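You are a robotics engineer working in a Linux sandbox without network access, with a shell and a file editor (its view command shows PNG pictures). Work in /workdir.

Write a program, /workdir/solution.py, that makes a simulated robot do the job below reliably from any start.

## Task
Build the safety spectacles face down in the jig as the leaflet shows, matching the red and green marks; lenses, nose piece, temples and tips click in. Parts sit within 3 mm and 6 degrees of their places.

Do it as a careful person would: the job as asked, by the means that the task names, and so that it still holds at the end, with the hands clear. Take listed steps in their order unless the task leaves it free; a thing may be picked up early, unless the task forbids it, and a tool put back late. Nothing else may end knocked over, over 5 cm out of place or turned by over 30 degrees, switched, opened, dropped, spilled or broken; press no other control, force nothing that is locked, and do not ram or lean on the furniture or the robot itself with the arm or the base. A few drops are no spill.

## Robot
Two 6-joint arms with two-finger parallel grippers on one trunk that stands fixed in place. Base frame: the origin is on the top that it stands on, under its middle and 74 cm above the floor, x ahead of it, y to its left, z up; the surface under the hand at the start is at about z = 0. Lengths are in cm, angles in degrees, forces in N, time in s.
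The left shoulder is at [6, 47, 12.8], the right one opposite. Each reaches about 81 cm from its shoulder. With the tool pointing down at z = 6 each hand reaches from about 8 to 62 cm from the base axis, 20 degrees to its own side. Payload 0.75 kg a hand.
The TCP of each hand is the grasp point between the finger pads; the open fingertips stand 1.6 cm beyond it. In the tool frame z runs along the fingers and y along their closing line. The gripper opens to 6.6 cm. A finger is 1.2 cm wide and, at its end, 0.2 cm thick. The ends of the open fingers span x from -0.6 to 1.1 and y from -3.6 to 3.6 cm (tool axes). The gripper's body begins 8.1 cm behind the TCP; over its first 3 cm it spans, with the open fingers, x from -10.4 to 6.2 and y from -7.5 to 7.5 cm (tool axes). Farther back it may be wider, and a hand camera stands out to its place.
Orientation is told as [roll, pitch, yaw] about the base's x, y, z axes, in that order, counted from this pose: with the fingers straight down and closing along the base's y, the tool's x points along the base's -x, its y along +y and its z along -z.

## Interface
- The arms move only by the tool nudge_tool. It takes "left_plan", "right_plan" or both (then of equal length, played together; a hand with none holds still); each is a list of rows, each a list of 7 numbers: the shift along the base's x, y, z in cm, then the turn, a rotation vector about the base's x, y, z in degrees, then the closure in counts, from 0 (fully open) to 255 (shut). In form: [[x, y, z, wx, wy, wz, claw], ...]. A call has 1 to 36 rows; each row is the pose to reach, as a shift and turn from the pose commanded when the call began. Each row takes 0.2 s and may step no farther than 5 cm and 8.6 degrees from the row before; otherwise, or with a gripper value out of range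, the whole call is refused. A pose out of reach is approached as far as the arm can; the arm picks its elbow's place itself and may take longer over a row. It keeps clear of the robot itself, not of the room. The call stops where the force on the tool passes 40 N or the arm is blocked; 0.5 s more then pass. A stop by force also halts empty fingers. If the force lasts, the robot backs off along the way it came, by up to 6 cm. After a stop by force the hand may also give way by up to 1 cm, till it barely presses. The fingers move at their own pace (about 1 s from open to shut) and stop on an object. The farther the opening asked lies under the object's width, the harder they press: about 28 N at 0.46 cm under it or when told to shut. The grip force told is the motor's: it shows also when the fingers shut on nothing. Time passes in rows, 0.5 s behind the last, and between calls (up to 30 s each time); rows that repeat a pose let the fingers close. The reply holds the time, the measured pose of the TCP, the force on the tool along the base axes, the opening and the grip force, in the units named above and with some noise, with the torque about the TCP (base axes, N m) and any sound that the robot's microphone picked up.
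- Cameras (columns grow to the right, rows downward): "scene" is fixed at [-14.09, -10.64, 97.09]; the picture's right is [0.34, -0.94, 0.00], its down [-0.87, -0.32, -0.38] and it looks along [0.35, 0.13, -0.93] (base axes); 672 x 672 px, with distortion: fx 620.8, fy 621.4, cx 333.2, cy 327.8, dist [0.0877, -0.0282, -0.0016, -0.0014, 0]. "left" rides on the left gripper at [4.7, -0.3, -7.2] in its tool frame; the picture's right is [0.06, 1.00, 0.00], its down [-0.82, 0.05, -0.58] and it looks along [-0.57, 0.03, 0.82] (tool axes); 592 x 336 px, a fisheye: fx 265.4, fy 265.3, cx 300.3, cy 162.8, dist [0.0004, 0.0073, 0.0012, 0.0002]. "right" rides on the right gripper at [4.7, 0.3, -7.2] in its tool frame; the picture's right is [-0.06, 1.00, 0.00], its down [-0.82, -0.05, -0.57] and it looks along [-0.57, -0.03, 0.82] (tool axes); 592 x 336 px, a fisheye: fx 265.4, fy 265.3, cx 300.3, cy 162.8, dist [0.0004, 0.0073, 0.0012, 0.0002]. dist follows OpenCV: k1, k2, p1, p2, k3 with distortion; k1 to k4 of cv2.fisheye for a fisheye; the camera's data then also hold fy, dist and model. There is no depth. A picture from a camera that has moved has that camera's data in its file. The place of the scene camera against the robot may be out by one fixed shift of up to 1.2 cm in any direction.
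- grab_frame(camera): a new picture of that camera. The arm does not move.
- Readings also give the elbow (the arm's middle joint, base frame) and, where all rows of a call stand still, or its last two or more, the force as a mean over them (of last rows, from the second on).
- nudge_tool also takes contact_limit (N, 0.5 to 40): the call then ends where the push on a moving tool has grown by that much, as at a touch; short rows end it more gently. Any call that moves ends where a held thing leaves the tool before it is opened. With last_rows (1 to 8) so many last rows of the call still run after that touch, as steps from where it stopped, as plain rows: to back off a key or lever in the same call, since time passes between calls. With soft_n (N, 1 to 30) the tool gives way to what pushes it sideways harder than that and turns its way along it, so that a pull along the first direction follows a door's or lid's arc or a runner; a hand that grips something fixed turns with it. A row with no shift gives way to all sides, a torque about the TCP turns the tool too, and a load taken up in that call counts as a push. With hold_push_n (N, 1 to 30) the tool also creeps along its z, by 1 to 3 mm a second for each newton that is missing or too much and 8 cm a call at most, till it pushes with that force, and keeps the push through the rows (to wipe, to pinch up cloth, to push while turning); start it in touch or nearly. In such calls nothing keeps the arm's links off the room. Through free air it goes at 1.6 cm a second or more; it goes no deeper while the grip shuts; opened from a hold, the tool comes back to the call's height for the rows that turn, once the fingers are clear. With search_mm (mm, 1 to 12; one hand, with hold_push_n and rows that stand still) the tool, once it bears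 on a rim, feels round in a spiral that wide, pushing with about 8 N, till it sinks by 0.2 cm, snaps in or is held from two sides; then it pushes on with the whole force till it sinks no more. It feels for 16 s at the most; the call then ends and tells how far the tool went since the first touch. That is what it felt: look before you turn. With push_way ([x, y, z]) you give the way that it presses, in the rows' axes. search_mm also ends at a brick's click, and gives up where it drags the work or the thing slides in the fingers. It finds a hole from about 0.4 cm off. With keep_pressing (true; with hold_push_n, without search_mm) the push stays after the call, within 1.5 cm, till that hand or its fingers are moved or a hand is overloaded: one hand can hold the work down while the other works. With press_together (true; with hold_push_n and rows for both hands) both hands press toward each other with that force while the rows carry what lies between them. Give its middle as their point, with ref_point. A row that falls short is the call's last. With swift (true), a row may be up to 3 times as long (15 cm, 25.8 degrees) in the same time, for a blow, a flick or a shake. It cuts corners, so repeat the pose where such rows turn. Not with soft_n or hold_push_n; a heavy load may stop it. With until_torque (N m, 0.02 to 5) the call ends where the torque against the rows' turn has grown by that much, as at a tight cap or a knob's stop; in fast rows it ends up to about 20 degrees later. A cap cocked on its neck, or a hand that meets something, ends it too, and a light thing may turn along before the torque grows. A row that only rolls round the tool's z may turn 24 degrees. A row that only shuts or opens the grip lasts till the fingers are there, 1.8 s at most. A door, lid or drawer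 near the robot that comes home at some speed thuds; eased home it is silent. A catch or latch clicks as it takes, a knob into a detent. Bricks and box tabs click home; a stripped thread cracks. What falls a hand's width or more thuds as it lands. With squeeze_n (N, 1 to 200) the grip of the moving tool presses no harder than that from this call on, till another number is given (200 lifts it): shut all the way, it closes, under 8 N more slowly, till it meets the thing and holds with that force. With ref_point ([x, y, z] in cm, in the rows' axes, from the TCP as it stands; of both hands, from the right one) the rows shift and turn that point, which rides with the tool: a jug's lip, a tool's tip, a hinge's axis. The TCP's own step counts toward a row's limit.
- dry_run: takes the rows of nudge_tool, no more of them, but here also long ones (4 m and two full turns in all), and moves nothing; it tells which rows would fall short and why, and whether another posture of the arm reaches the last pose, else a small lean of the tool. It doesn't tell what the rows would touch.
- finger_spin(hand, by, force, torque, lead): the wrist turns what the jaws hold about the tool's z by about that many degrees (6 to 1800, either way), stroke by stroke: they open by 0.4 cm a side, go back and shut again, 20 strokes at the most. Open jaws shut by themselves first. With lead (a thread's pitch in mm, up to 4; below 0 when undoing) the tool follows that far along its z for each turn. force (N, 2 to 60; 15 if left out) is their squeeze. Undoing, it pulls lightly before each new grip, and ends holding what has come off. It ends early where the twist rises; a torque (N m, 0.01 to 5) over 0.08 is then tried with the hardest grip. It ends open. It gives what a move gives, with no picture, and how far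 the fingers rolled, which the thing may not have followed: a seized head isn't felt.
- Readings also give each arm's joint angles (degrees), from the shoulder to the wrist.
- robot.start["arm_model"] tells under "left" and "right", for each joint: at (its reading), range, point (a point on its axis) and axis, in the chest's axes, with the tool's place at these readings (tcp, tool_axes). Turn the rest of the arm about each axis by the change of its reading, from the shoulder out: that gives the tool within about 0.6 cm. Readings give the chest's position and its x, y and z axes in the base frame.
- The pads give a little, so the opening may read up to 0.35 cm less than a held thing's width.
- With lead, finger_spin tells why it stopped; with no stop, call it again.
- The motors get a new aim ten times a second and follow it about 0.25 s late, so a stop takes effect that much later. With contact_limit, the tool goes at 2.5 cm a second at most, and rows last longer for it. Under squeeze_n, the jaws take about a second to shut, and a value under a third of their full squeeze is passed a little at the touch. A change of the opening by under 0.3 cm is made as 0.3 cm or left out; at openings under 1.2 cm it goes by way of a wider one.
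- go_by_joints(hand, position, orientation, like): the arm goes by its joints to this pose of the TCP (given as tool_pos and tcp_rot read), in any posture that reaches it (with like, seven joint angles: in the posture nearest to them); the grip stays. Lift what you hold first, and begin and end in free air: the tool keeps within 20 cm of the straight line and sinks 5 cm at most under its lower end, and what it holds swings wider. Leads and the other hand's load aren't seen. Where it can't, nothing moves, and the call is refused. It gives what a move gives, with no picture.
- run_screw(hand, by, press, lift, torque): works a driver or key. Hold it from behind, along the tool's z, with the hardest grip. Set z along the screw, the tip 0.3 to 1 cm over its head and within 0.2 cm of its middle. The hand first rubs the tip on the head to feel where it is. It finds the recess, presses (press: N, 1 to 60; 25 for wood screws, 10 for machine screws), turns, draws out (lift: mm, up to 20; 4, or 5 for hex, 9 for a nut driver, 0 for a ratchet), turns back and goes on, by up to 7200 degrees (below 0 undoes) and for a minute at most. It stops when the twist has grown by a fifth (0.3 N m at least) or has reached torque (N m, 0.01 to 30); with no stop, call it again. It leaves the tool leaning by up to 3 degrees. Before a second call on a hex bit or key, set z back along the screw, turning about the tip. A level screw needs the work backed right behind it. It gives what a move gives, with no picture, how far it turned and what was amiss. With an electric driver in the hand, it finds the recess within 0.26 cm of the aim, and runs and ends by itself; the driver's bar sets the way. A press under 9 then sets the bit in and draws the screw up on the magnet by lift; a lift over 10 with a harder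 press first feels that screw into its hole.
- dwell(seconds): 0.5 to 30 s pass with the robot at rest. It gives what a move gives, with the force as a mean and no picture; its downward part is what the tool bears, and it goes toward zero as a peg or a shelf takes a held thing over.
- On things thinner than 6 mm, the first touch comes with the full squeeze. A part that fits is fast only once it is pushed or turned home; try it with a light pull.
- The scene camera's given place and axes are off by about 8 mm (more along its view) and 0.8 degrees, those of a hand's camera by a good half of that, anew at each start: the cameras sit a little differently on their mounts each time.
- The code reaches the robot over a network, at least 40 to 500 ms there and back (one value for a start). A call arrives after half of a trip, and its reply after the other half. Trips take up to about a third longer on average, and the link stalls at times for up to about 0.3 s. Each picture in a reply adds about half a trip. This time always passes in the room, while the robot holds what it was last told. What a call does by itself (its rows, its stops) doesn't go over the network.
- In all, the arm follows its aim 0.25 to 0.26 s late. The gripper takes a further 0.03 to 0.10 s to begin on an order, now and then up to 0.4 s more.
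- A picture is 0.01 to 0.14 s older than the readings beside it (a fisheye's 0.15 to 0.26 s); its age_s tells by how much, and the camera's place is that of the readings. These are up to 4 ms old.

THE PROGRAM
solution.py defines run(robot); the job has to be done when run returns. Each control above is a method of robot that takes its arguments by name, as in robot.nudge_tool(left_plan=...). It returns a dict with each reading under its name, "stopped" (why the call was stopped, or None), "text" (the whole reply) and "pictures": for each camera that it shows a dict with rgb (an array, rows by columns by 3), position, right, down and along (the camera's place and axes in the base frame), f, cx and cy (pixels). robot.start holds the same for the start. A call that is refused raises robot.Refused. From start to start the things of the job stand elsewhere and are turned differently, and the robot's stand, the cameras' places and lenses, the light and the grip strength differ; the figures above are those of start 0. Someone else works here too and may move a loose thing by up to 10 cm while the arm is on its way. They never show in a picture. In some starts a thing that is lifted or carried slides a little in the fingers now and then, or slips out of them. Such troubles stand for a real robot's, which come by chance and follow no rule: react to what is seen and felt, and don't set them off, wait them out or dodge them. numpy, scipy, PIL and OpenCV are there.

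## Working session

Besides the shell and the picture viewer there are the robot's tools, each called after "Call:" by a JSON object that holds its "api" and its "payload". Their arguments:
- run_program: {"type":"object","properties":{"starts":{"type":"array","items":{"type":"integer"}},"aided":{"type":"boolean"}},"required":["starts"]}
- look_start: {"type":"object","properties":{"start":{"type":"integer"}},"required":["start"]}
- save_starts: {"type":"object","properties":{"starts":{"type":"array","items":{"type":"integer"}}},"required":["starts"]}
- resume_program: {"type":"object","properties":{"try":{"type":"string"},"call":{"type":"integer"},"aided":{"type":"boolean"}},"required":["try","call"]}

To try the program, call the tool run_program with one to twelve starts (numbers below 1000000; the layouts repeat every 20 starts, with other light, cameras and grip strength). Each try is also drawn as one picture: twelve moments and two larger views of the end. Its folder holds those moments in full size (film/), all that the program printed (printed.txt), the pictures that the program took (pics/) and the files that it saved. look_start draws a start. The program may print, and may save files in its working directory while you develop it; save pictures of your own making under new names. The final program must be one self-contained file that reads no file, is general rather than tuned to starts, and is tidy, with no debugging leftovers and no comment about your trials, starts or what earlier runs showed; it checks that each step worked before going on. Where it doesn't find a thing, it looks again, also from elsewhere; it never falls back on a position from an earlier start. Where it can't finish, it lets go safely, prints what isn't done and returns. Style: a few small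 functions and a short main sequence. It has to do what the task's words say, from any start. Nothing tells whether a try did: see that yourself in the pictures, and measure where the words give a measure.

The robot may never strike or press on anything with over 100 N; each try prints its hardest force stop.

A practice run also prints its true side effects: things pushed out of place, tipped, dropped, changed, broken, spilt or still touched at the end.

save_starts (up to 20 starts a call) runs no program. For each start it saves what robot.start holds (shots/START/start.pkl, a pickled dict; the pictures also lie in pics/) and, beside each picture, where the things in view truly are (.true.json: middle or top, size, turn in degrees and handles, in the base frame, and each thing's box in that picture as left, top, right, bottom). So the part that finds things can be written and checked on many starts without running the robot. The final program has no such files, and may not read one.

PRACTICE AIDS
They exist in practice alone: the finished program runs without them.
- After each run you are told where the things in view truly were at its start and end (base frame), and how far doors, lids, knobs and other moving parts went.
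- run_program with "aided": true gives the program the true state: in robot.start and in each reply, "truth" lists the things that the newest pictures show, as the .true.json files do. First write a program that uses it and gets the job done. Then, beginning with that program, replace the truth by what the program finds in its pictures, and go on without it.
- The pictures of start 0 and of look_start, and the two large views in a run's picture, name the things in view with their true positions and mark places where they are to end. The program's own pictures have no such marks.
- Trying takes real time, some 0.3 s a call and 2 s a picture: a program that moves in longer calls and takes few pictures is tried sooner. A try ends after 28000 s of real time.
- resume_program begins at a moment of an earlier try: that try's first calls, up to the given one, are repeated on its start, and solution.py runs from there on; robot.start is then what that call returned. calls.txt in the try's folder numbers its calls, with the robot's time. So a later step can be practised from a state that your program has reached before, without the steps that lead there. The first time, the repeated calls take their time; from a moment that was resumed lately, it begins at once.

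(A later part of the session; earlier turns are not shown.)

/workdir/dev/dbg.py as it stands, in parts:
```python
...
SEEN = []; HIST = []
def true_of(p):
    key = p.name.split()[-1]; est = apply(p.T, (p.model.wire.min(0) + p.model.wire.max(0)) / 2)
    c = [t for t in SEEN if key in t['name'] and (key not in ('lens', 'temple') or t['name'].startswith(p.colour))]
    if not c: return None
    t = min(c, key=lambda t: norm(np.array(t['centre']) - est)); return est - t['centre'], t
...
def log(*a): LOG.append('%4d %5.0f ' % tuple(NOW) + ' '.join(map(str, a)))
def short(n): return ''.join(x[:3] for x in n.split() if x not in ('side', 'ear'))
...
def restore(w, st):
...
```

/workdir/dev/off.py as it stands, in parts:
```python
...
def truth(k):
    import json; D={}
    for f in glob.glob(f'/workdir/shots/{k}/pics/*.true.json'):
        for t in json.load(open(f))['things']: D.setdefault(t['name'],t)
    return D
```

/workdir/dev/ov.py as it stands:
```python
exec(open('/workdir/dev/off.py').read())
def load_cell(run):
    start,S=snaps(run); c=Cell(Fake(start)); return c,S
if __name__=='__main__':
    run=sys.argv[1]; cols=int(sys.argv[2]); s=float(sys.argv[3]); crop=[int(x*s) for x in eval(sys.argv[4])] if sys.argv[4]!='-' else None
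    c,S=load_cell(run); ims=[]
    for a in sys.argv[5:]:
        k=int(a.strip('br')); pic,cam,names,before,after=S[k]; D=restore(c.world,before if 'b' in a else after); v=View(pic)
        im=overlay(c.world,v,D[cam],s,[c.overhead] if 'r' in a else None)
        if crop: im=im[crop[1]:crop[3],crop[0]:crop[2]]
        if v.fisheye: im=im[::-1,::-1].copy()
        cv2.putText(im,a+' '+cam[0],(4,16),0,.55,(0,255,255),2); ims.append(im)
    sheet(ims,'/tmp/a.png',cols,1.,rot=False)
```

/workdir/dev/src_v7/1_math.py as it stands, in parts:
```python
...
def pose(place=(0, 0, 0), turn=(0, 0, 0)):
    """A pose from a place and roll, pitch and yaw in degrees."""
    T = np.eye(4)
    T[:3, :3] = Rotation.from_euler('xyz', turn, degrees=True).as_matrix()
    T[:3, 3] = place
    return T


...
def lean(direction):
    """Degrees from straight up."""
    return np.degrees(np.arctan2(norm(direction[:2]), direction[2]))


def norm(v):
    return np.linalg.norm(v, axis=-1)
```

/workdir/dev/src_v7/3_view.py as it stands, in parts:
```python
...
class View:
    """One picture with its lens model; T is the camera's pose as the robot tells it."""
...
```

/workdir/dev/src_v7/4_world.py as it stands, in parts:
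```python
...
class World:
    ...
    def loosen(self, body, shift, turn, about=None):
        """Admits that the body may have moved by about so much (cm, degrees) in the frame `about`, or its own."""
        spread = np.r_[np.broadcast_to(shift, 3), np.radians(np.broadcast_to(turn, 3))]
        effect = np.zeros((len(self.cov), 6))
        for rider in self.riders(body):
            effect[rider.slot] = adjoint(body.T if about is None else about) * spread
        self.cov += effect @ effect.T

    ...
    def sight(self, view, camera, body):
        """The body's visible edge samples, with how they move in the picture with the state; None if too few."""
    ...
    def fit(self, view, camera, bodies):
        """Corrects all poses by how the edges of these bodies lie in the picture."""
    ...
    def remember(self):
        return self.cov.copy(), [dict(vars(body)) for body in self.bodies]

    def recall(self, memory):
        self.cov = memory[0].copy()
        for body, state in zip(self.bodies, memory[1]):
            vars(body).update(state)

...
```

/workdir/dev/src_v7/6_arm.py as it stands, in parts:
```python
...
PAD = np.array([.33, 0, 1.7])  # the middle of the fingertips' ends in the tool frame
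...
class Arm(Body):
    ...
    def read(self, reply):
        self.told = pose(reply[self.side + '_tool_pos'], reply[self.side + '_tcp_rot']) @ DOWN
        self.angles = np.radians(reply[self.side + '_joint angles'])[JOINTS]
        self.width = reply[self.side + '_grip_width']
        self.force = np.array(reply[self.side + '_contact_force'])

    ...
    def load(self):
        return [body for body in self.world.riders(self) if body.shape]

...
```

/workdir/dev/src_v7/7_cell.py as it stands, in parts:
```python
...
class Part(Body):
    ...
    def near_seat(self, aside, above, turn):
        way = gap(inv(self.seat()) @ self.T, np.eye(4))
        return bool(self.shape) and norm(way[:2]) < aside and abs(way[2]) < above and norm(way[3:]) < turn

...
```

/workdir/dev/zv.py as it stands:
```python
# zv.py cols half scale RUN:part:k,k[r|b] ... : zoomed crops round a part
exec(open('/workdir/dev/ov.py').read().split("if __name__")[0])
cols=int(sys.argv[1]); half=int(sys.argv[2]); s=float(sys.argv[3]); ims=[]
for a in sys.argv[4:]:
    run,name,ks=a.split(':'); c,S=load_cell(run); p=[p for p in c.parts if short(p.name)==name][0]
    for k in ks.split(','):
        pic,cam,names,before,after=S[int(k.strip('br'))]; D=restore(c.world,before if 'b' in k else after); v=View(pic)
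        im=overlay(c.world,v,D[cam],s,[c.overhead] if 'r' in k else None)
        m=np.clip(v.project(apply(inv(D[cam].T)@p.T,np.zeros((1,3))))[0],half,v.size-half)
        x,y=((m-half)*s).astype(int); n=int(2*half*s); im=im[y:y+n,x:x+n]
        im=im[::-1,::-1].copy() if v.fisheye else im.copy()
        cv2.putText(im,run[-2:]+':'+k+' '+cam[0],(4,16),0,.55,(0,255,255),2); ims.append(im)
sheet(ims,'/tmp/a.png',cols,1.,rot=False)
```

```bash
cd /workdir; export OMP_NUM_THREADS=1 OPENBLAS_NUM_THREADS=1; cat > dev/db.py <<'E'
# db.py runs... : replays looks with big moves; what did each doubt do?
exec(open('/workdir/dev/ov.py').read().split("if __name__")[0])
import re
for run in sys.argv[1:]:
    c,S=load_cell(run); w=c.world; w.inner=1; H=pickle.load(open(f'/workdir/runs/{run}/truth.pkl','rb'))
    for l in open(f'/workdir/runs/{run}/log.txt'):
        x=l.split()
        if len(x)<4 or x[2]!='look' or '|' not in l: continue
        mv={m[0]:np.array(m[1].split(),float) for m in re.findall(r'\|(\w+) moved \[([^\]]*)\]',l)}
        if not any(norm(v[:3])>.22 or norm(v[3:])>3 for k,v in mv.items()): continue
        k=int(x[3]); pic,cam,names,before,after=S[k]; D=restore(w,before); view=View(pic); bodies=[D[n] for n in names]
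        SEEN[:]=[t for n,t in H if n<=int(x[0])][-1]
        parts={short(p.name):p for p in c.parts}
        doubts=[(b,((.25*j,.03,.25*j),(1,7*j,1),b.base.T@pose(PAD))) for b in bodies if isinstance(b.base,Hand) for j in (1,3)]
        doubts+=[(parts[n],(.25,2.5)) for n in mv if not isinstance(parts[n].base,Hand)]
        def info(b):
            g=w.sight(view,D[cam],b); n=g[4].sum() if g else 0; t=true_of(b)
            tilt=lean(b.T[:3,2]); ref=true_of(c.frame) if b is not c.frame and b.near_seat(3,20,40) else None
            return b.match or 0,n,'' if t is None else 'e%s t%.0f/%s'%((t[0]-(ref[0] if ref else 0)).round(2),tilt,t[1].get('tilt'))
        b0=w.remember(); w.fit(view,D[cam],bodies)
        for b,lo in doubts:
            if b.match is not None and b.match<.72:
                first=w.remember(); i0=info(b); w.recall(b0); w.loosen(b,*lo); loosened=w.remember(); w.fit(view,D[cam],bodies); i1=info(b)
                if (b.match or 0)>max(.65,i0[0]+.15):
                    b0=loosened; print(run[-2:],k,cam[0],short(b.name),'hand' if isinstance(b.base,Hand) else 'free','m %.2f>%.2f n %.0f>%.0f gain %.2f'%(i0[0],i1[0],i0[1],i1[1],(i1[0]*i1[1]-i0[0]*i0[1])/max(i0[1],1)),i0[2],'>',i1[2],flush=True)
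                else: w.recall(first)
E
R=$(ls runs | grep -E '^03[35]_'); (python dev/db.py $(echo $R | cut -d' ' -f1-10) > /tmp/o1 2>&1 &) ; python dev/db.py $(echo $R | cut -d' ' -f11-) > /tmp/o2 2>&1; sleep 20; cat /tmp/o1 /tmp/o2 | sort -k4,5 | cut -c1-170
```

```text
56 143 r fra free m 0.70>0.87 n 48>47 gain 0.14 e[ 0.03 -0.27 -0.26] t0/2 > e[ 0.07 -0.3   0.05] t2/2
56 145 r fra free m 0.48>0.79 n 36>33 gain 0.25 e[ 0.05 -0.31  0.35] t2/0 > e[ 0.03 -0.22  0.02] t0/0
57 151 r fra free m 0.50>0.70 n 12>10 gain 0.08 e[ 0.2   0.12 -0.05] t0/0 > e[ 0.14  0.21 -0.22] t1/0
61 108 l fra free m 0.53>0.94 n 139>143 gain 0.43 e[ 0.17  0.17 -0.37] t0/3 > e[ 0.07  0.24 -0.05] t3/3
70 159 r fra free m 0.61>0.76 n 46>47 gain 0.18 e[-0.32 -0.18 -0.34] t0/3 > e[-0.31 -0.19 -0.04] t3/3
70 161 r fra free m 0.46>0.75 n 27>26 gain 0.26 e[-0.3  -0.2   0.31] t3/0 > e[-0.3  -0.14 -0.08] t0/0
74 11 r fra hand m 0.57>0.91 n 93>99 gain 0.40 e[-0.16  0.09 -0.12] t1/1 > e[-0.17 -0.13  0.01] t1/1
61 70 r grelen hand m 0.42>0.96 n 20>17 gain 0.40 e[-0.04 -0.04 -0.2 ] t0/1 > e[-0.03  0.08  0.02] t1/1
57 126 r greshi free m 0.61>0.83 n 44>24 gain -0.16 e[ 0.2  -0.1  -0.02] t0/0 > e[ 0.17  0.42 -0.06] t2/0
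62 119 r greshi free m 0.58>0.75 n 45>28 gain -0.12 e[0.35 0.18 0.02] t0/0 > e[ 0.38  0.72 -0.03] t3/0
70 153 r greshi free m 0.47>0.66 n 42>28 gain -0.03 e[-0.57 -0.21 -0.01] t0/0 > e[-0.56  0.22 -0.04] t4/0
46 180 l greshi hand m 0.38>0.73 n 11>4 gain -0.10 e[-0.05 -0.03  0.08] t0/0 > e[-0.06 -0.22 -0.07] t4/0
57 128 r greshi hand m 0.33>0.88 n 19>31 gain 1.10 e[0.04 0.52 0.1 ] t1/3 > e[-0.01  0.07  0.08] t2/3
58 210 r greshi hand m 0.67>0.85 n 18>19 gain 0.25 e[ 0.04 -0.1   0.01] t2/0 > e[ 0.05 -0.01  0.04] t5/0
62 123 r greshi hand m 0.49>0.98 n 27>46 gain 1.15 e[-0.08  0.19  0.05] t1/5 > e[-0.05 -0.1   0.17] t7/5
71 123 r greshi hand m 0.13>0.89 n 29>32 gain 0.87 e[-0.12  0.01  0.41] t1/1 > e[-0.12 -0.01  0.11] t3/1
74 126 r greshi hand m 0.71>0.87 n 19>19 gain 0.16 e[-0.01 -0.09  0.05] t1/0 > e[-0.04 -0.07  0.05] t3/0
58 119 r gretem free m 0.71>0.99 n 101>81 gain 0.08 e[-0.26  0.04 -0.04] t1/0 > e[-0.07 -0.02 -0.14] t2/0
52 125 l gretem hand m 0.54>0.72 n 53>51 gain 0.17 e[ 0.07 -0.17  0.05] t1/3 > e[ 0.09 -0.03  0.04] t3/3
47 213 r gretip free m 0.40>1.00 n 34>35 gain 0.62 e[ 0.07 -0.09  0.02] t3/4 > e[ 0.24 -0.08  0.06] t1/4
52 175 r gretip free m 0.33>0.87 n 46>45 gain 0.53 e[ 0.15  0.31 -0.13] t1/6 > e[ 0.06  0.12 -0.14] t5/6
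64 177 r gretip free m 0.48>1.00 n 48>44 gain 0.46 e[-0.11 -0.35 -0.03] t3/6 > e[-0.21 -0.24 -0.05] t6/6
69 172 r gretip free m 0.51>1.00 n 41>41 gain 0.51 e[ 1.19 -0.01 -0.01] t3/3 > e[ 1.31 -0.13  0.02] t1/3
70 185 r gretip free m 0.58>1.00 n 42>35 gain 0.27 e[-0.53 -0.41 -0.04] t3/7 > e[-0.57 -0.19 -0.17] t5/7
64 115 l nospie free m 0.20>0.96 n 57>45 gain 0.55 e[ 0.02 -0.15  0.2 ] t13/14 > e[-0.03  0.01 -0.25] t14/14
56 103 r nospie hand m 0.45>0.68 n 15>15 gain 0.21 e[-0.12 -0.02  0.09] t1/1 > e[ 0.02 -0.01 -0.11] t15/1
57 98 r nospie hand m 0.68>0.86 n 12>10 gain 0.09 e[-0.01 -0.01  0.08] t4/0 > e[ 0.07 -0.01  0.18] t1/0
58 114 r nospie hand m 0.45>0.76 n 37>58 gain 0.76 e[-0.11  0.01 -0.01] t0/7 > e[-0.14  0.06  0.19] t8/7
61 103 r nospie hand m 0.57>0.79 n 13>13 gain 0.22 e[-0.06  0.02  0.09] t2/0 > e[-0.    0.02 -0.12] t12/0
62 96 r nospie hand m 0.55>0.86 n 53>55 gain 0.35 e[-0.12  0.    0.06] t1/3 > e[-0.15  0.06  0.17] t3/3
64 122 r nospie hand m 0.23>0.87 n 13>10 gain 0.43 e[-0.08  0.06 -0.28] t1/1 > e[-0.07  0.06  0.03] t4/1
45 40 r redlen hand m 0.60>1.00 n 17>16 gain 0.34 e[-0.08 -0.06 -0.08] t0/1 > e[-0.07  0.    0.04] t1/1
47 59 l redlen hand m 0.50>0.98 n 42>41 gain 0.45 e[0.14 0.37 0.  ] t166/161 > e[ 0.06  0.22 -0.14] t165/161
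46 184 r redshi free m 0.51>0.82 n 59>37 gain 0.00 e[0.13 0.25 0.23] t0/0 > e[0.03 0.67 0.02] t2/0
52 155 r redshi free m 0.40>0.70 n 65>45 gain 0.07 e[-0.04  0.24  0.13] t1/0 > e[-0.11  0.64 -0.04] t3/0
52 163 r redshi free m 0.58>0.81 n 27>37 gain 0.51 e[ 0.07 -0.05 -0.01] t1/3 > e[ 0.05 -0.07  0.09] t3/3
56 149 r redshi free m 0.44>0.66 n 63>34 gain -0.08 e[-0.03 -0.25  0.13] t0/0 > e[-0.06  0.2  -0.06] t3/0
57 136 r redshi free m 0.51>0.72 n 46>29 gain -0.06 e[ 0.19 -0.1   0.03] t0/0 > e[ 0.12  0.33 -0.18] t2/0
61 152 r redshi free m 0.47>0.73 n 50>40 gain 0.12 e[ 0.31  0.32 -0.  ] t0/0 > e[ 0.27  0.72 -0.01] t3/0
62 131 r redshi free m 0.38>0.74 n 54>33 gain 0.07 e[0.33 0.18 0.06] t1/0 > e[ 0.26  0.59 -0.11] t2/0
64 156 l redshi free m 0.66>0.85 n 46>45 gain 0.17 e[-0.19 -0.32  0.11] t0/0 > e[-0.21 -0.17  0.04] t5/0
69 152 r redshi free m 0.54>0.77 n 54>36 gain -0.03 e[ 1.21 -0.09  0.05] t1/0 > e[ 1.18  0.34 -0.04] t3/0
71 138 r redshi free m 0.54>0.76 n 59>37 gain -0.06 e[-0.63  0.07 -0.04] t0/0 > e[-0.73  0.56 -0.24] t2/0
73 138 r redshi free m 0.44>0.76 n 58>29 gain -0.07 e[-0.08 -0.01  0.05] t1/0 > e[-0.14  0.46 -0.14] t4/0
74 133 r redshi free m 0.50>0.81 n 51>33 gain 0.02 e[-0.01 -0.2   0.03] t1/0 > e[-0.05  0.28 -0.12] t3/0
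75 131 r redshi free m 0.46>0.79 n 54>33 gain 0.02 e[-0.17  0.15  0.09] t0/0 > e[-0.21  0.57 -0.06] t4/0
75 220 r redshi free m 0.02>0.98 n 49>54 gain 1.06 e[-0.58  1.01  0.05] t89/90 > e[-0.3  -0.01  0.13] t88/90
75 222 r redshi free m 0.01>0.99 n 55>47 gain 0.83 e[-0.2   1.2   0.09] t88/90 > e[-0.28  0.05  0.11] t88/90
47 194 r redshi hand m 0.70>0.87 n 19>6 gain -0.42 e[ 0.01  0.5  -0.19] t2/1 > e[0.25 1.55 2.69] t15/1
56 151 r redshi hand m 0.64>0.86 n 41>28 gain -0.05 e[-0.    0.46 -0.21] t3/2 > e[0.11 0.23 0.47] t1/2
56 153 r redshi hand m 0.58>0.87 n 50>53 gain 0.35 e[ 0.07  0.44 -0.21] t1/2 > e[0.05 0.01 0.16] t3/2
64 160 r redshi hand m 0.70>0.85 n 20>22 gain 0.21 e[0.11 0.19 0.05] t1/6 > e[ 0.1   0.04 -0.02] t4/6
69 153 r redshi hand m 0.63>0.89 n 27>24 gain 0.18 e[ 1.09  0.22 -0.25] t2/1 > e[ 1.21 -0.18 -0.04] t0/1
71 140 r redshi hand m 0.50>0.75 n 22>27 gain 0.39 e[-0.05  0.58 -0.29] t1/1 > e[-0.05  0.12  0.01] t4/1
71 145 l redshi hand m 0.52>0.95 n 7>7 gain 0.46 e[ 0.19 -0.02 -0.  ] t2/3 > e[0.2  0.09 0.13] t2/3
74 134 r redshi hand m 0.63>0.86 n 39>36 gain 0.16 e[-0.09  0.14 -0.22] t2/0 > e[-0.03 -0.08 -0.1 ] t5/0
79 131 r redshi hand m 0.56>0.72 n 41>42 gain 0.18 e[-0.61 -0.18 -0.15] t0/0 > e[-0.53 -0.52  0.06] t2/0
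79 142 r redshi hand m 0.32>0.75 n 41>43 gain 0.48 e[0.02 0.06 0.12] t4/2 > e[ 0.1  -0.15  0.03] t3/2
58 179 r redtem free m 0.71>0.86 n 89>91 gain 0.18 e[-0.4  -0.14  0.35] t88/90 > e[-0.47 -0.37  0.78] t85/90
71 145 l redtem free m 0.65>0.86 n 24>25 gain 0.24 e[ 0.26 -0.   -0.04] t1/1 > e[ 0.04 -0.14  0.1 ] t1/1
79 143 l redtem free m 0.57>0.82 n 27>27 gain 0.25 e[ 0.23  0.   -0.06] t1/1 > e[ 0.15 -0.05  0.02] t0/1
52 137 r redtem hand m 0.59>0.83 n 103>103 gain 0.24 e[ 0.05 -0.48 -0.19] t2/10 > e[ 0.05 -0.32  0.05] t7/10
58 135 l redtem hand m 0.61>0.96 n 49>48 gain 0.32 e[-0.01  0.04 -0.04] t16/20 > e[-0.04  0.02 -0.01] t20/20
71 117 l redtem hand m 0.37>0.69 n 31>28 gain 0.25 e[ 0.08 -0.13  0.19] t0/2 > e[0.09 0.09 0.15] t3/2
57 154 r redtip free m 0.47>1.00 n 29>33 gain 0.69 e[ 0.12  0.04 -0.  ] t3/1 > e[ 0.27  0.04 -0.04] t2/1
62 145 l redtip hand m 0.61>0.81 n 19>17 gain 0.14 e[-0.03 -0.04 -0.09] t5/7 > e[-0.05 -0.02  0.03] t5/7
64 171 l redtip hand m 0.42>0.66 n 30>26 gain 0.17 e[ 0.1  -0.01 -0.52] t1/3 > e[0.1  0.07 0.03] t2/3
71 151 r redtip hand m 0.43>0.92 n 31>34 gain 0.56 e[ 0.08 -0.31 -0.4 ] t1/6 > e[ 0.06 -0.12 -0.26] t4/6
```

```bash
cd /workdir; grep -B1 -A2 "take TROUBLE it is not where" runs/03[2-5]_*/log.txt | grep -E "look|END" | sed 's/runs.//; s/.log.txt//; s/frame.*//; s/|.*//' | awk '{ if ($4=="look") {l=$1" "$5" "$NF} else {i=index($0,"(err"); print l, substr($0,i)} }' | cut -c1-140 | head -40; python dev/zv.py 4 100 2 035_start70:grelen:88,88r,92r,98r 035_start63:nospie:118,118r 035_start61:nospie:103,103b
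```

```text
 032_start45-3315  4223    look 527 r 1.2s ben:0.13 fra:0.10 redlen:0.00 grelen:0.00 gretem:0.00  
 (err [ 2.6  -0.47 18.16] tilt 98 yaw -20.0 z 2.8) 
032_start46- 207 gretip:0.00 (err [-0.03  0.03  0.08] tilt 0 yaw -90.0 z 6.2) 
032_start46- 207 gretip:0.00 032_start56-2598  3717    look 304 l 1.0s ben:0.93 fra:0.04 redlen:0.00 grelen:0.00  
032_start46- 207 gretip:0.00 (err [ 2.97 -0.49  1.81] tilt 50 yaw -90.0 z 2.2) 
032_start57- 150 gretem:0.07 (err [ 7.66 -0.02  1.91] tilt 46 yaw -90.0 z 2.1) 
032_start57- 166 redshi:0.52 (err [ 2.44 -2.29 -3.2 ] tilt 40 yaw -92.0 z 5.6) 
033_start45- 66 grelen:0.45 (err [-0.24  0.03 -0.08] tilt 26 yaw -84.0 z 2.7) 
035_start63- 118 nospie:0.44 (err [-0.1  -0.18 -0.05] tilt 38 yaw 94.0 z 1.0) 
035_start63- 132 nospie:0.38 (err [-0.07 -0.25  0.  ] tilt 38 yaw 94.0 z 1.0) 
035_start63- 152 nospie:0.45 (err [-0.07 -0.23  0.01] tilt 38 yaw 94.0 z 1.0) 
035_start63- 169 nospie:0.36 (err [-0.07 -0.26  0.  ] tilt 38 yaw 94.0 z 1.0) 
```

View /tmp/a.png

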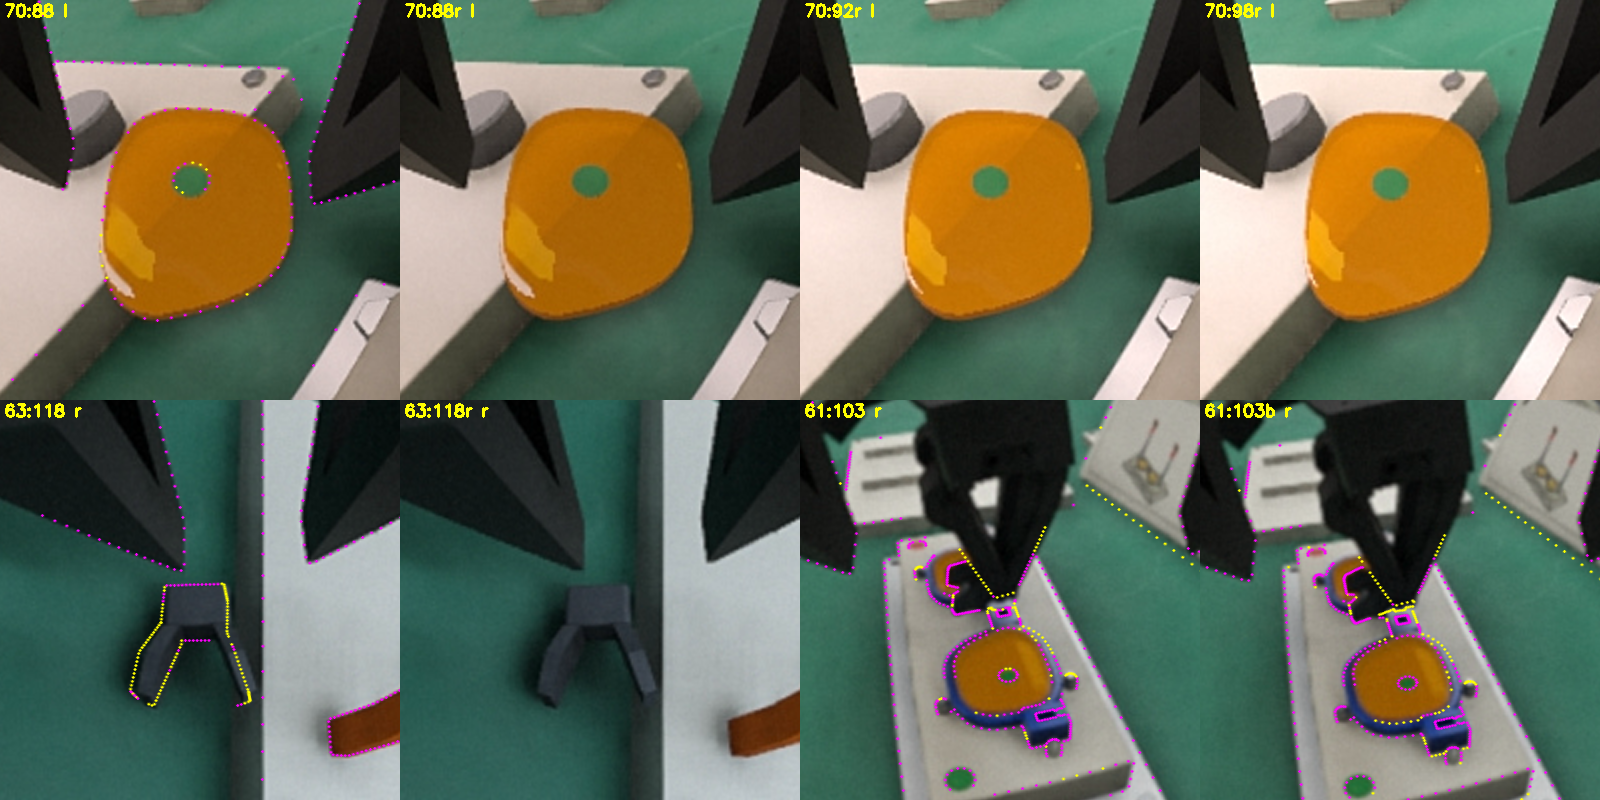

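```bash
cd /workdir; python - <<'E'
import pickle,numpy as np,glob,re
np.set_printoptions(precision=2,suppress=True,linewidth=220)
for d in sorted(glob.glob('runs/035_*')):
    C=pickle.load(open(d+'/calls.pkl','rb')); out=[]
    for l in open(d+'/log.txt'):
        x=l.split()
        if len(x)>5 and x[2]=='plug':
            n=int(x[0]); a,b,c=C[n-1],C[n],C[n+1]
            if b[1]!='nudge_tool' or 'snap' not in str(a[3].get('heard')): continue
            s='left' if 'left_plan' in b[2] else 'right'
            P=lambda k:np.array(k[3][s+'_tool_pos']); F=lambda k:k[3][s+'_contact_force'][2]
            out.append('%s F%.0f up%.1f>%+.2f(%.2f) F%.0f'%(x[5][-3:],F(a),b[2][s+'_plan'][-1][2],(P(b)-P(a))[2],np.hypot(*(P(b)-P(a))[:2]),F(b)))
    print(d[-2:],' | '.join(out))
E
```

```text
60 pie F19 up2.5>+0.55(0.08) F-1 | tem F13 up1.1>+0.06(0.16) F-1 | tem F5 up1.2>+0.15(0.04) F-1 | tip F13 up2.8>+0.13(0.10) F3 | tip F8 up0.9>+0.01(0.05) F8
61 pie F18 up2.4>+0.77(0.23) F-2 | tem F13 up0.9>+0.02(0.04) F2 | tem F12 up2.6>+1.09(0.26) F-1 | tip F16 up6.1>+0.67(0.41) F-2 | tip F10 up1.6>-0.01(0.10) F0
62 pie F20 up2.4>+0.31(0.06) F-2 | tem F7 up0.5>+0.00(0.00) F1 | tem F6 up1.1>+0.04(0.11) F-1 | tip F10 up1.9>+0.01(0.07) F2 | tip F12 up1.3>+0.01(0.06) F6
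63 pie F19 up2.9>+0.71(0.22) F-2 | tem F12 up0.8>+0.02(0.15) F5 | tem F15 up2.0>+0.09(0.14) F-3 | tip F7 up1.2>+0.02(0.01) F4 | tip F9 up1.2>+0.01(0.10) F4
64 pie F22 up1.1>+0.08(0.05) F4 | tem F11 up1.6>+0.15(0.13) F-3 | tem F13 up0.8>+0.02(0.03) F3 | tip F6 up0.8>+0.13(0.14) F1 | tip F11 up1.8>+0.00(0.11) F3
69 pie F19 up1.1>+0.02(0.02) F0 | tem F6 up0.6>-0.01(0.06) F1 | tem F14 up0.8>+0.00(0.09) F0 | tip F13 up1.9>+0.06(0.11) F1 | tip F14 up1.5>-0.03(0.10) F3
70 pie F22 up1.8>+0.00(0.05) F0 | tem F13 up0.6>+0.01(0.03) F2 | tem F12 up1.4>+0.26(0.16) F-1 | tip F8 up1.8>+0.00(0.09) F2 | tip F14 up1.4>+0.06(0.10) F2
71 pie F17 up1.0>+0.05(0.06) F2 | tem F11 up1.0>+0.01(0.03) F3 | tem F11 up0.9>+0.00(0.05) F-0 | tip F17 up3.8>+0.18(0.08) F3 | tip F13 up1.5>+0.09(0.10) F2
73 pie F18 up1.6>-0.04(0.04) F0 | tem F14 up1.0>-0.01(0.08) F1 | tem F14 up1.8>+0.31(0.11) F-1 | tip F8 up1.1>+0.03(0.08) F1 | tip F13 up1.4>+0.03(0.04) F3
74 pie F16 up0.8>+0.03(0.05) F1 | tem F15 up1.2>+0.01(0.06) F0 | tem F12 up0.8>+0.03(0.01) F1 | tip F8 up1.3>+0.04(0.03) F2 | tip F10 up0.9>+0.00(0.01) F6
75 pie F14 up0.7>+0.01(0.04) F2 | tem F16 up1.4>+0.03(0.04) F0 | tem F15 up2.4>+0.30(0.11) F-2
79 pie F15 up1.3>+0.05(0.06) F-0 | tem F14 up1.2>+0.03(0.13) F1 | tem F6 up0.5>+0.05(0.02) F-0 | tip F9 up1.5>+0.04(0.06) F3 | tip F13 up1.4>+0.04(0.05) F6
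```

```bash
cd /workdir; wc -l src/*.py; cat src/6_arm.py
```

```text
   80 src/1_math.py
  222 src/2_shapes.py
  100 src/3_view.py
  167 src/4_world.py
  138 src/5_find.py
  269 src/6_arm.py
  236 src/7_cell.py
  377 src/8_skills.py
 1589 total


# ---------------------------------------------------------------- arms

JOINTS = [0, 1, 3, 4, 5, 6]
UPPER_ARM, FOREARM, HAND, REACH = np.array([5.95, 0, 30]), 30., 20., 59.
LIMITS = np.radians([(-150, 150), (-95, 69), (15, 165), (-150, 150), (12, 120), (-168, 168)]).T
SLACK = np.array([.12, .9, .3, .25, .25, .25])  # degrees that a joint lets its aim run ahead before it follows
PAD = np.array([.33, 0, 1.7])  # the middle of the fingertips' ends in the tool frame
FULL_WIDTH = 6.6


def hold(point, turn=(0, 0, 0)):
    """The tool's pose with its fingertips at that point."""
    return pose(point, turn) @ DOWN @ pose(-PAD)


def backed(T, share=1.):
    """The tool's pose on its way to a grip or from it."""
    return raised(T @ pose((0, 0, -2.5 * share)), 1.5 * share)


class JointOffsets(Body):
    """True less told joint angles, in radians."""

    def __init__(self, world, name):
        super().__init__(world, name, None)
        self.angles = np.zeros(6)

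    def correct(self, errors):
        self.angles = self.angles + errors


class Arm(Body):
    """An arm's geometry with its gripper and camera; T is the tool's true pose."""

    def __init__(self, start, world, side):
        model = start['arm_model'][side]
        self.world, self.side = world, side
        self.shoulder = np.add(model['point'][1], start['chest position'])
        self.signs = np.where([1, 0, 0, 1, 0, 1], np.sign(model['axis'][0][2]), 1)
        self.fingers, self.gripper = {s: finger_shape(s) for s in (1, -1)}, gripper_shape()
        self.housing = Bulk([(self.gripper, np.eye(4))])
        self.read(start)
        self.offsets = JointOffsets(world, side + ' joints')
        super().__init__(world, side + ' hand', self.told)
        effect = np.zeros((len(world.cov), 6))
        effect[self.offsets.slot], effect[self.slot] = np.eye(6), self.twists(self.angles)
        effect *= np.radians([.8, .8, 1, 2.5, 2, 2.5])
        world.cov += effect @ effect.T
        world.loosen(self, .1, .2)
        eye = View(start['pictures'][side]).T
        self.camera = world.put(Body(world, side + ' camera', eye), self, eye)
        world.loosen(self.camera, (.32, .32, .8), .45)

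    def read(self, reply):
        self.told = pose(reply[self.side + '_tool_pos'], reply[self.side + '_tcp_rot']) @ DOWN
        self.angles = np.radians(reply[self.side + '_joint angles'])[JOINTS]
        self.width = reply[self.side + '_grip_width']
        self.force = np.array(reply[self.side + '_contact_force'])

    def links(self, angles):
        """The frame after each joint, with the number of the axis that it turns about."""
        T = np.eye(4)
        for offset, axis, angle in zip((self.shoulder, 0, UPPER_ARM, (0, 0, FOREARM), 0, 0), (2, 1, 1, 2, 1, 2),
                                       angles * self.signs):
            link, i, j = np.eye(4), (axis + 1) % 3, (axis + 2) % 3
            link[:3, 3], link[[i, i, j, j], [i, j, i, j]] = offset, (np.cos(angle), -np.sin(angle), np.sin(angle), np.cos(angle))
            T = T @ link
            yield T, axis

    def tool(self, angles):
        return list(self.links(angles))[-1][0] @ pose((0, 0, HAND))

    def twists(self, angles):
        return np.transpose([adjoint(T)[:, 3 + axis] for T, axis in self.links(angles)]) * self.signs

    def jacobian(self):
        """Shift and turn of the tool, in cm and degrees, for a degree of each joint."""
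        twists = adjoint(pose(-self.told[:3, 3])) @ self.twists(self.angles)
        return np.vstack([np.radians(twists[:3]), twists[3:]])

    def posture(self, T, spare=0.):
        """The told joint angles that put the tool truly at T; None if that is out of reach or too near the mast."""
        wrist = apply(T, (0, 0, -HAND)) - self.shoulder
        upper, span, out = norm(UPPER_ARM), norm(wrist), norm(wrist[:2])
        nearest = self.shoulder[:2] + wrist[:2] * np.clip(-self.shoulder[:2] @ wrist[:2] / out ** 2, 0, 1)
        if not 16 < span < upper + FOREARM or out < 10 or norm(nearest) < 8:
            return None
        crook, swing = np.arctan2(UPPER_ARM[0], UPPER_ARM[2]), np.arctan2(wrist[1], wrist[0])
        lean = np.arctan2(out, wrist[2]) - np.arccos((upper ** 2 + span ** 2 - FOREARM ** 2) / (2 * upper * span)) - crook
        bend = np.arccos((span ** 2 - upper ** 2 - FOREARM ** 2) / (2 * upper * FOREARM)) + crook
        turn = Rotation.from_euler('ZY', (swing, lean + bend)).inv() * Rotation.from_matrix(T[:3, :3])
        angles = np.r_[swing, lean, bend, turn.as_euler('ZYZ')] * self.signs - self.offsets.angles
        span = np.sqrt(upper ** 2 + FOREARM ** 2 + 2 * upper * FOREARM * np.cos(angles[2] - crook))
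        inside = (angles > LIMITS[0] + spare / 20) & (angles < LIMITS[1] - spare / 20)
        return angles if inside.all() and span < REACH - spare else None

    def follow(self):
        """Carries the hand, and what rides on it, on to the latest reading."""
        told, angles = self.told, self.angles
        self.read(self.world.reading)
        before, after = (self.tool(q + self.offsets.angles) @ inv(self.tool(q)) @ T
                         for T, q in ((told, angles), (self.told, self.angles)))
        step = after @ inv(before)
        self.world.move(self, step, self.offsets, self.twists(self.angles + self.offsets.angles)
                        - adjoint(step) @ self.twists(angles + self.offsets.angles))
        way = gap(self.told, told)
        far = min(1, norm(way[:3]) / 15 + norm(way[3:]) / 45) ** .5
        self.world.loosen(self, .012 + .08 * far, .05 + .15 * far)

    def jaws(self, width):
        return [(shape, pose((0, s * width / 2, 0))) for s, shape in self.fingers.items()]

    def solids(self):
        return [(shape, self.T @ T) for shape, T in self.jaws(self.width)] + [(self.gripper, self.T)]

    def load(self):
        return [body for body in self.world.riders(self) if body.shape]

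    def bulk(self, width):
        """The gripper at that opening with what it holds, in the tool frame."""
        return Bulk(self.jaws(width) + [(self.gripper, np.eye(4))] + [(b.shape, inv(self.T) @ b.T) for b in self.load()])

    def clears(self, obstacles, T, width, margin=.8):
        return obstacles.room(self.housing, T, margin + .2) > margin and obstacles.room(Bulk(self.jaws(width)), T, .1) > .03

    def strain(self, *poses):
        """How awkward the worst of these poses is for the arm."""
        postures = [self.posture(T, 1) for T in poses]
        return max(np.inf if q is None else 1.5 + abs(q) @ (0, 0, -.8, .3, 0, .5) for q in postures)

    def route(self, goal):
        """Postures that lead to the goal clear of things: ways grow from both ends, mostly upward, till two of them join."""
        obstacles, bulk, random = self.world.obstacles(self), self.bulk(self.width), self.world.random
        ends = [(T, obstacles.room(bulk, T, 2.5) - .15) for T in (self.T, goal)]

        def leg(a, b):
            return np.linspace(a, b, int(norm((b - a) * (28, 28, 24, 17, 17, 17))) + 2)

        def clear(a, b):
            return all(obstacles.room(bulk, T, 2.6) > min(margin, *(room + margin * norm(gap(T, E)[:3]) / 16 for E, room in ends))
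                       for T in (self.tool(q + self.offsets.angles) for q in random.permutation(leg(a, b))))

        def straightened(stops):
            k = next((k for k in range(len(stops) - 1, 1, -1) if clear(stops[0], stops[k])), 1)
            return [leg(stops[0], stops[k])] + (straightened(stops[k:]) if k < len(stops) - 1 else [])

        ways = [[self.angles]], [[self.posture(goal)]]
        expect(ways[1][0][0] is not None, f'the {self.side} hand does not reach there')
        for k, margin in enumerate(2.5 * .998 ** np.arange(1000)):
            way, other = (side[random.integers(len(side))] for side in (ways[k % 2], ways[1 - k % 2]))
            if k:
                T, size = self.tool(way[-1] + self.offsets.angles), random.uniform(.2, min(2, .8 + k / 60))
                shift, turn = random.normal((0, 0, 5), 2) * size, random.normal(0, 4, 3) * size
                way = way + [self.posture(pose(shift) @ T @ pose((0, 0, -2 * size), turn))]
                if way[-1] is None or not clear(*way[-2:]):
                    continue
                ways[k % 2].append(way)
            if clear(way[-1], other[-1]):
                return np.vstack(straightened((way + other[::-1])[::(1, -1)[k % 2]]))
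        raise Trouble(f'no clear way for the {self.side} hand')


class Hand(Arm):
    """Moves an arm and looks through its camera."""

    def __init__(self, robot, world, side):
        super().__init__(robot.start, world, side)
        self.robot, self.claw, self.parked = robot, 0, False
        self.lag = np.zeros(6)  # how far each joint's aim is ahead within its slack
        self.lead = np.zeros(3)  # how far the aim has run ahead since the tool last stood free

    def listen(self, reply):
        self.world.clicked |= any(word in str(reply.get('heard')) for word in ('snap', 'click'))
        return reply

    def look(self, *watched):
        """Takes a picture; what a hand holds and the watched parts may turn out to have shifted."""
        view = View(self.listen(self.robot.grab_frame(camera=self.side))['pictures'][self.side])
        self.follow()
        bodies = [body for body in self.world.bodies if body.shape and body.tracked]
        doubts = [(body, ((.25 * k, .03, .25 * k), (1, 7 * k, 1), body.base.T @ pose(PAD)))
                  for body in bodies if isinstance(body.base, Hand) for k in (1, 3)]
        self.world.observe(view, self.camera, bodies, doubts + [(body, (.25, 2.5)) for body in watched])
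        return view

    def play(self, rows, **options):
        """Runs rows of shift and turn from the present aim, and notes how far the tool now lags behind it."""
        told, lag = self.told, self.jacobian() @ self.lag
        plan = [[*map(float, row), self.claw] for row in rows]
        reply = self.world.reading = self.listen(self.robot.nudge_tool(**{self.side + '_plan': plan}, **options))
        self.follow()
        short = np.array(rows[-1]) - gap(self.told, told)
        self.lag = np.clip(np.linalg.lstsq(self.jacobian(), lag + short, rcond=1e-3)[0], -SLACK, SLACK)
        self.lead = self.lead + short[:3]
        self.stopped, self.parked = reply['stopped'], False
        if self.stopped:
            self.lag, self.lead = np.zeros(6), np.zeros(3)
            expect('left the tool' not in self.stopped, 'it slipped out of the fingers')

    def shift(self, way):
        """Moves the aim by a shift and a turn."""
        way = np.r_[way, np.zeros(6 - len(way))]
        rows = int(max(norm(way[:3]) / 2, norm(way[3:]) / 6)) + 1
        self.play([way * k / rows for k in range(1, min(rows, 36) + 1)])

    def grip(self, width):
        """Opens or shuts the fingers to that width."""
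        self.claw = int(np.clip(255 * (1 - width / FULL_WIDTH), 0, 255))
        self.play([np.zeros(6)] * 4)

    def step(self, goal):
        """Moves towards a pose, taking up the slack of the joints that have to turn back."""
        jacobian, way = self.jacobian(), gap(goal, self.T)
        turns = np.linalg.lstsq(jacobian, way, rcond=1e-3)[0]
        wanted = SLACK * np.clip(turns / (.08 + .05 * SLACK), -1, 1)
        self.shift(way + jacobian @ np.where((wanted - self.lag) * turns > 0, wanted - self.lag, 0))

    def go(self, goal, within=.4, tries=10):
        """Brings the tool straight to a pose, till the fingertips lie within that of their place along each axis."""
        self.lead = np.zeros(3)
        for _ in range(tries):
            if abs(apply(goal, PAD) - apply(self.T, PAD)).max() < within and norm(gap(goal, self.T)[3:]) < 1 + 3 * within:
                return True
            self.step(goal)
            if self.stopped or self.force[2] > 11 or norm(self.force) > 20:
                self.relax()
                break
        return False

    def sink(self, body, goal, pace, push, give=3., care=0):
        """Lowers the tool without turning it and steers the body that rides on it to the goal's place.

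        With care it goes slower while it is off to a side. It ends at a click, once it pushes that much harder,
        is pushed aside hard, or once the aim has run ahead by `give`.
        """
        limit, lead = max(self.force[2], 1) + push, self.lead[2]
        while (way := goal[:3, 3] - body.T[:3, 3])[2] < -.03 and not self.world.clicked:
            off = norm(way[:2]) + 1e-9
            self.shift([*way[:2] * np.clip(.04 / off, .5, 1), -np.clip(-way[2] - care * off, .05, pace)])
            if self.stopped or self.force[2] > limit or norm(self.force[:2]) > 22 or lead - self.lead[2] > give:
                break

    def feel(self):
        """Lets the robot feel round for the hole under what it holds, and push it in."""
        self.play([np.zeros(6)] * 5, hold_push_n=10, push_way=[0, 0, -1], search_mm=2.5)

    def relax(self):
        """Takes back what the aim has run ahead, so that the tool presses no more."""
        self.shift(-self.lead)

    def lift(self, height):
        start = self.T
        for up in np.linspace(.7, height, int(height / 1.2) + 1):
            self.step(raised(start, up))

    def withdraw(self):
        start = self.T
        for share in (.2, .5, 1):
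            self.step(backed(start, share))

    def travel(self, goal, within=.6):
        """Takes the tool to a pose by a clear way."""
        poses = [self.tool(q) for q in self.route(goal)]
        for k in range(0, len(poses) - 1, 24):
            self.play([gap(T, poses[k]) for T in poses[k + 1:k + 25]])
            expect(not self.stopped, f'the {self.side} hand was stopped: {self.stopped}')
        self.go(goal, within, tries=4)
```

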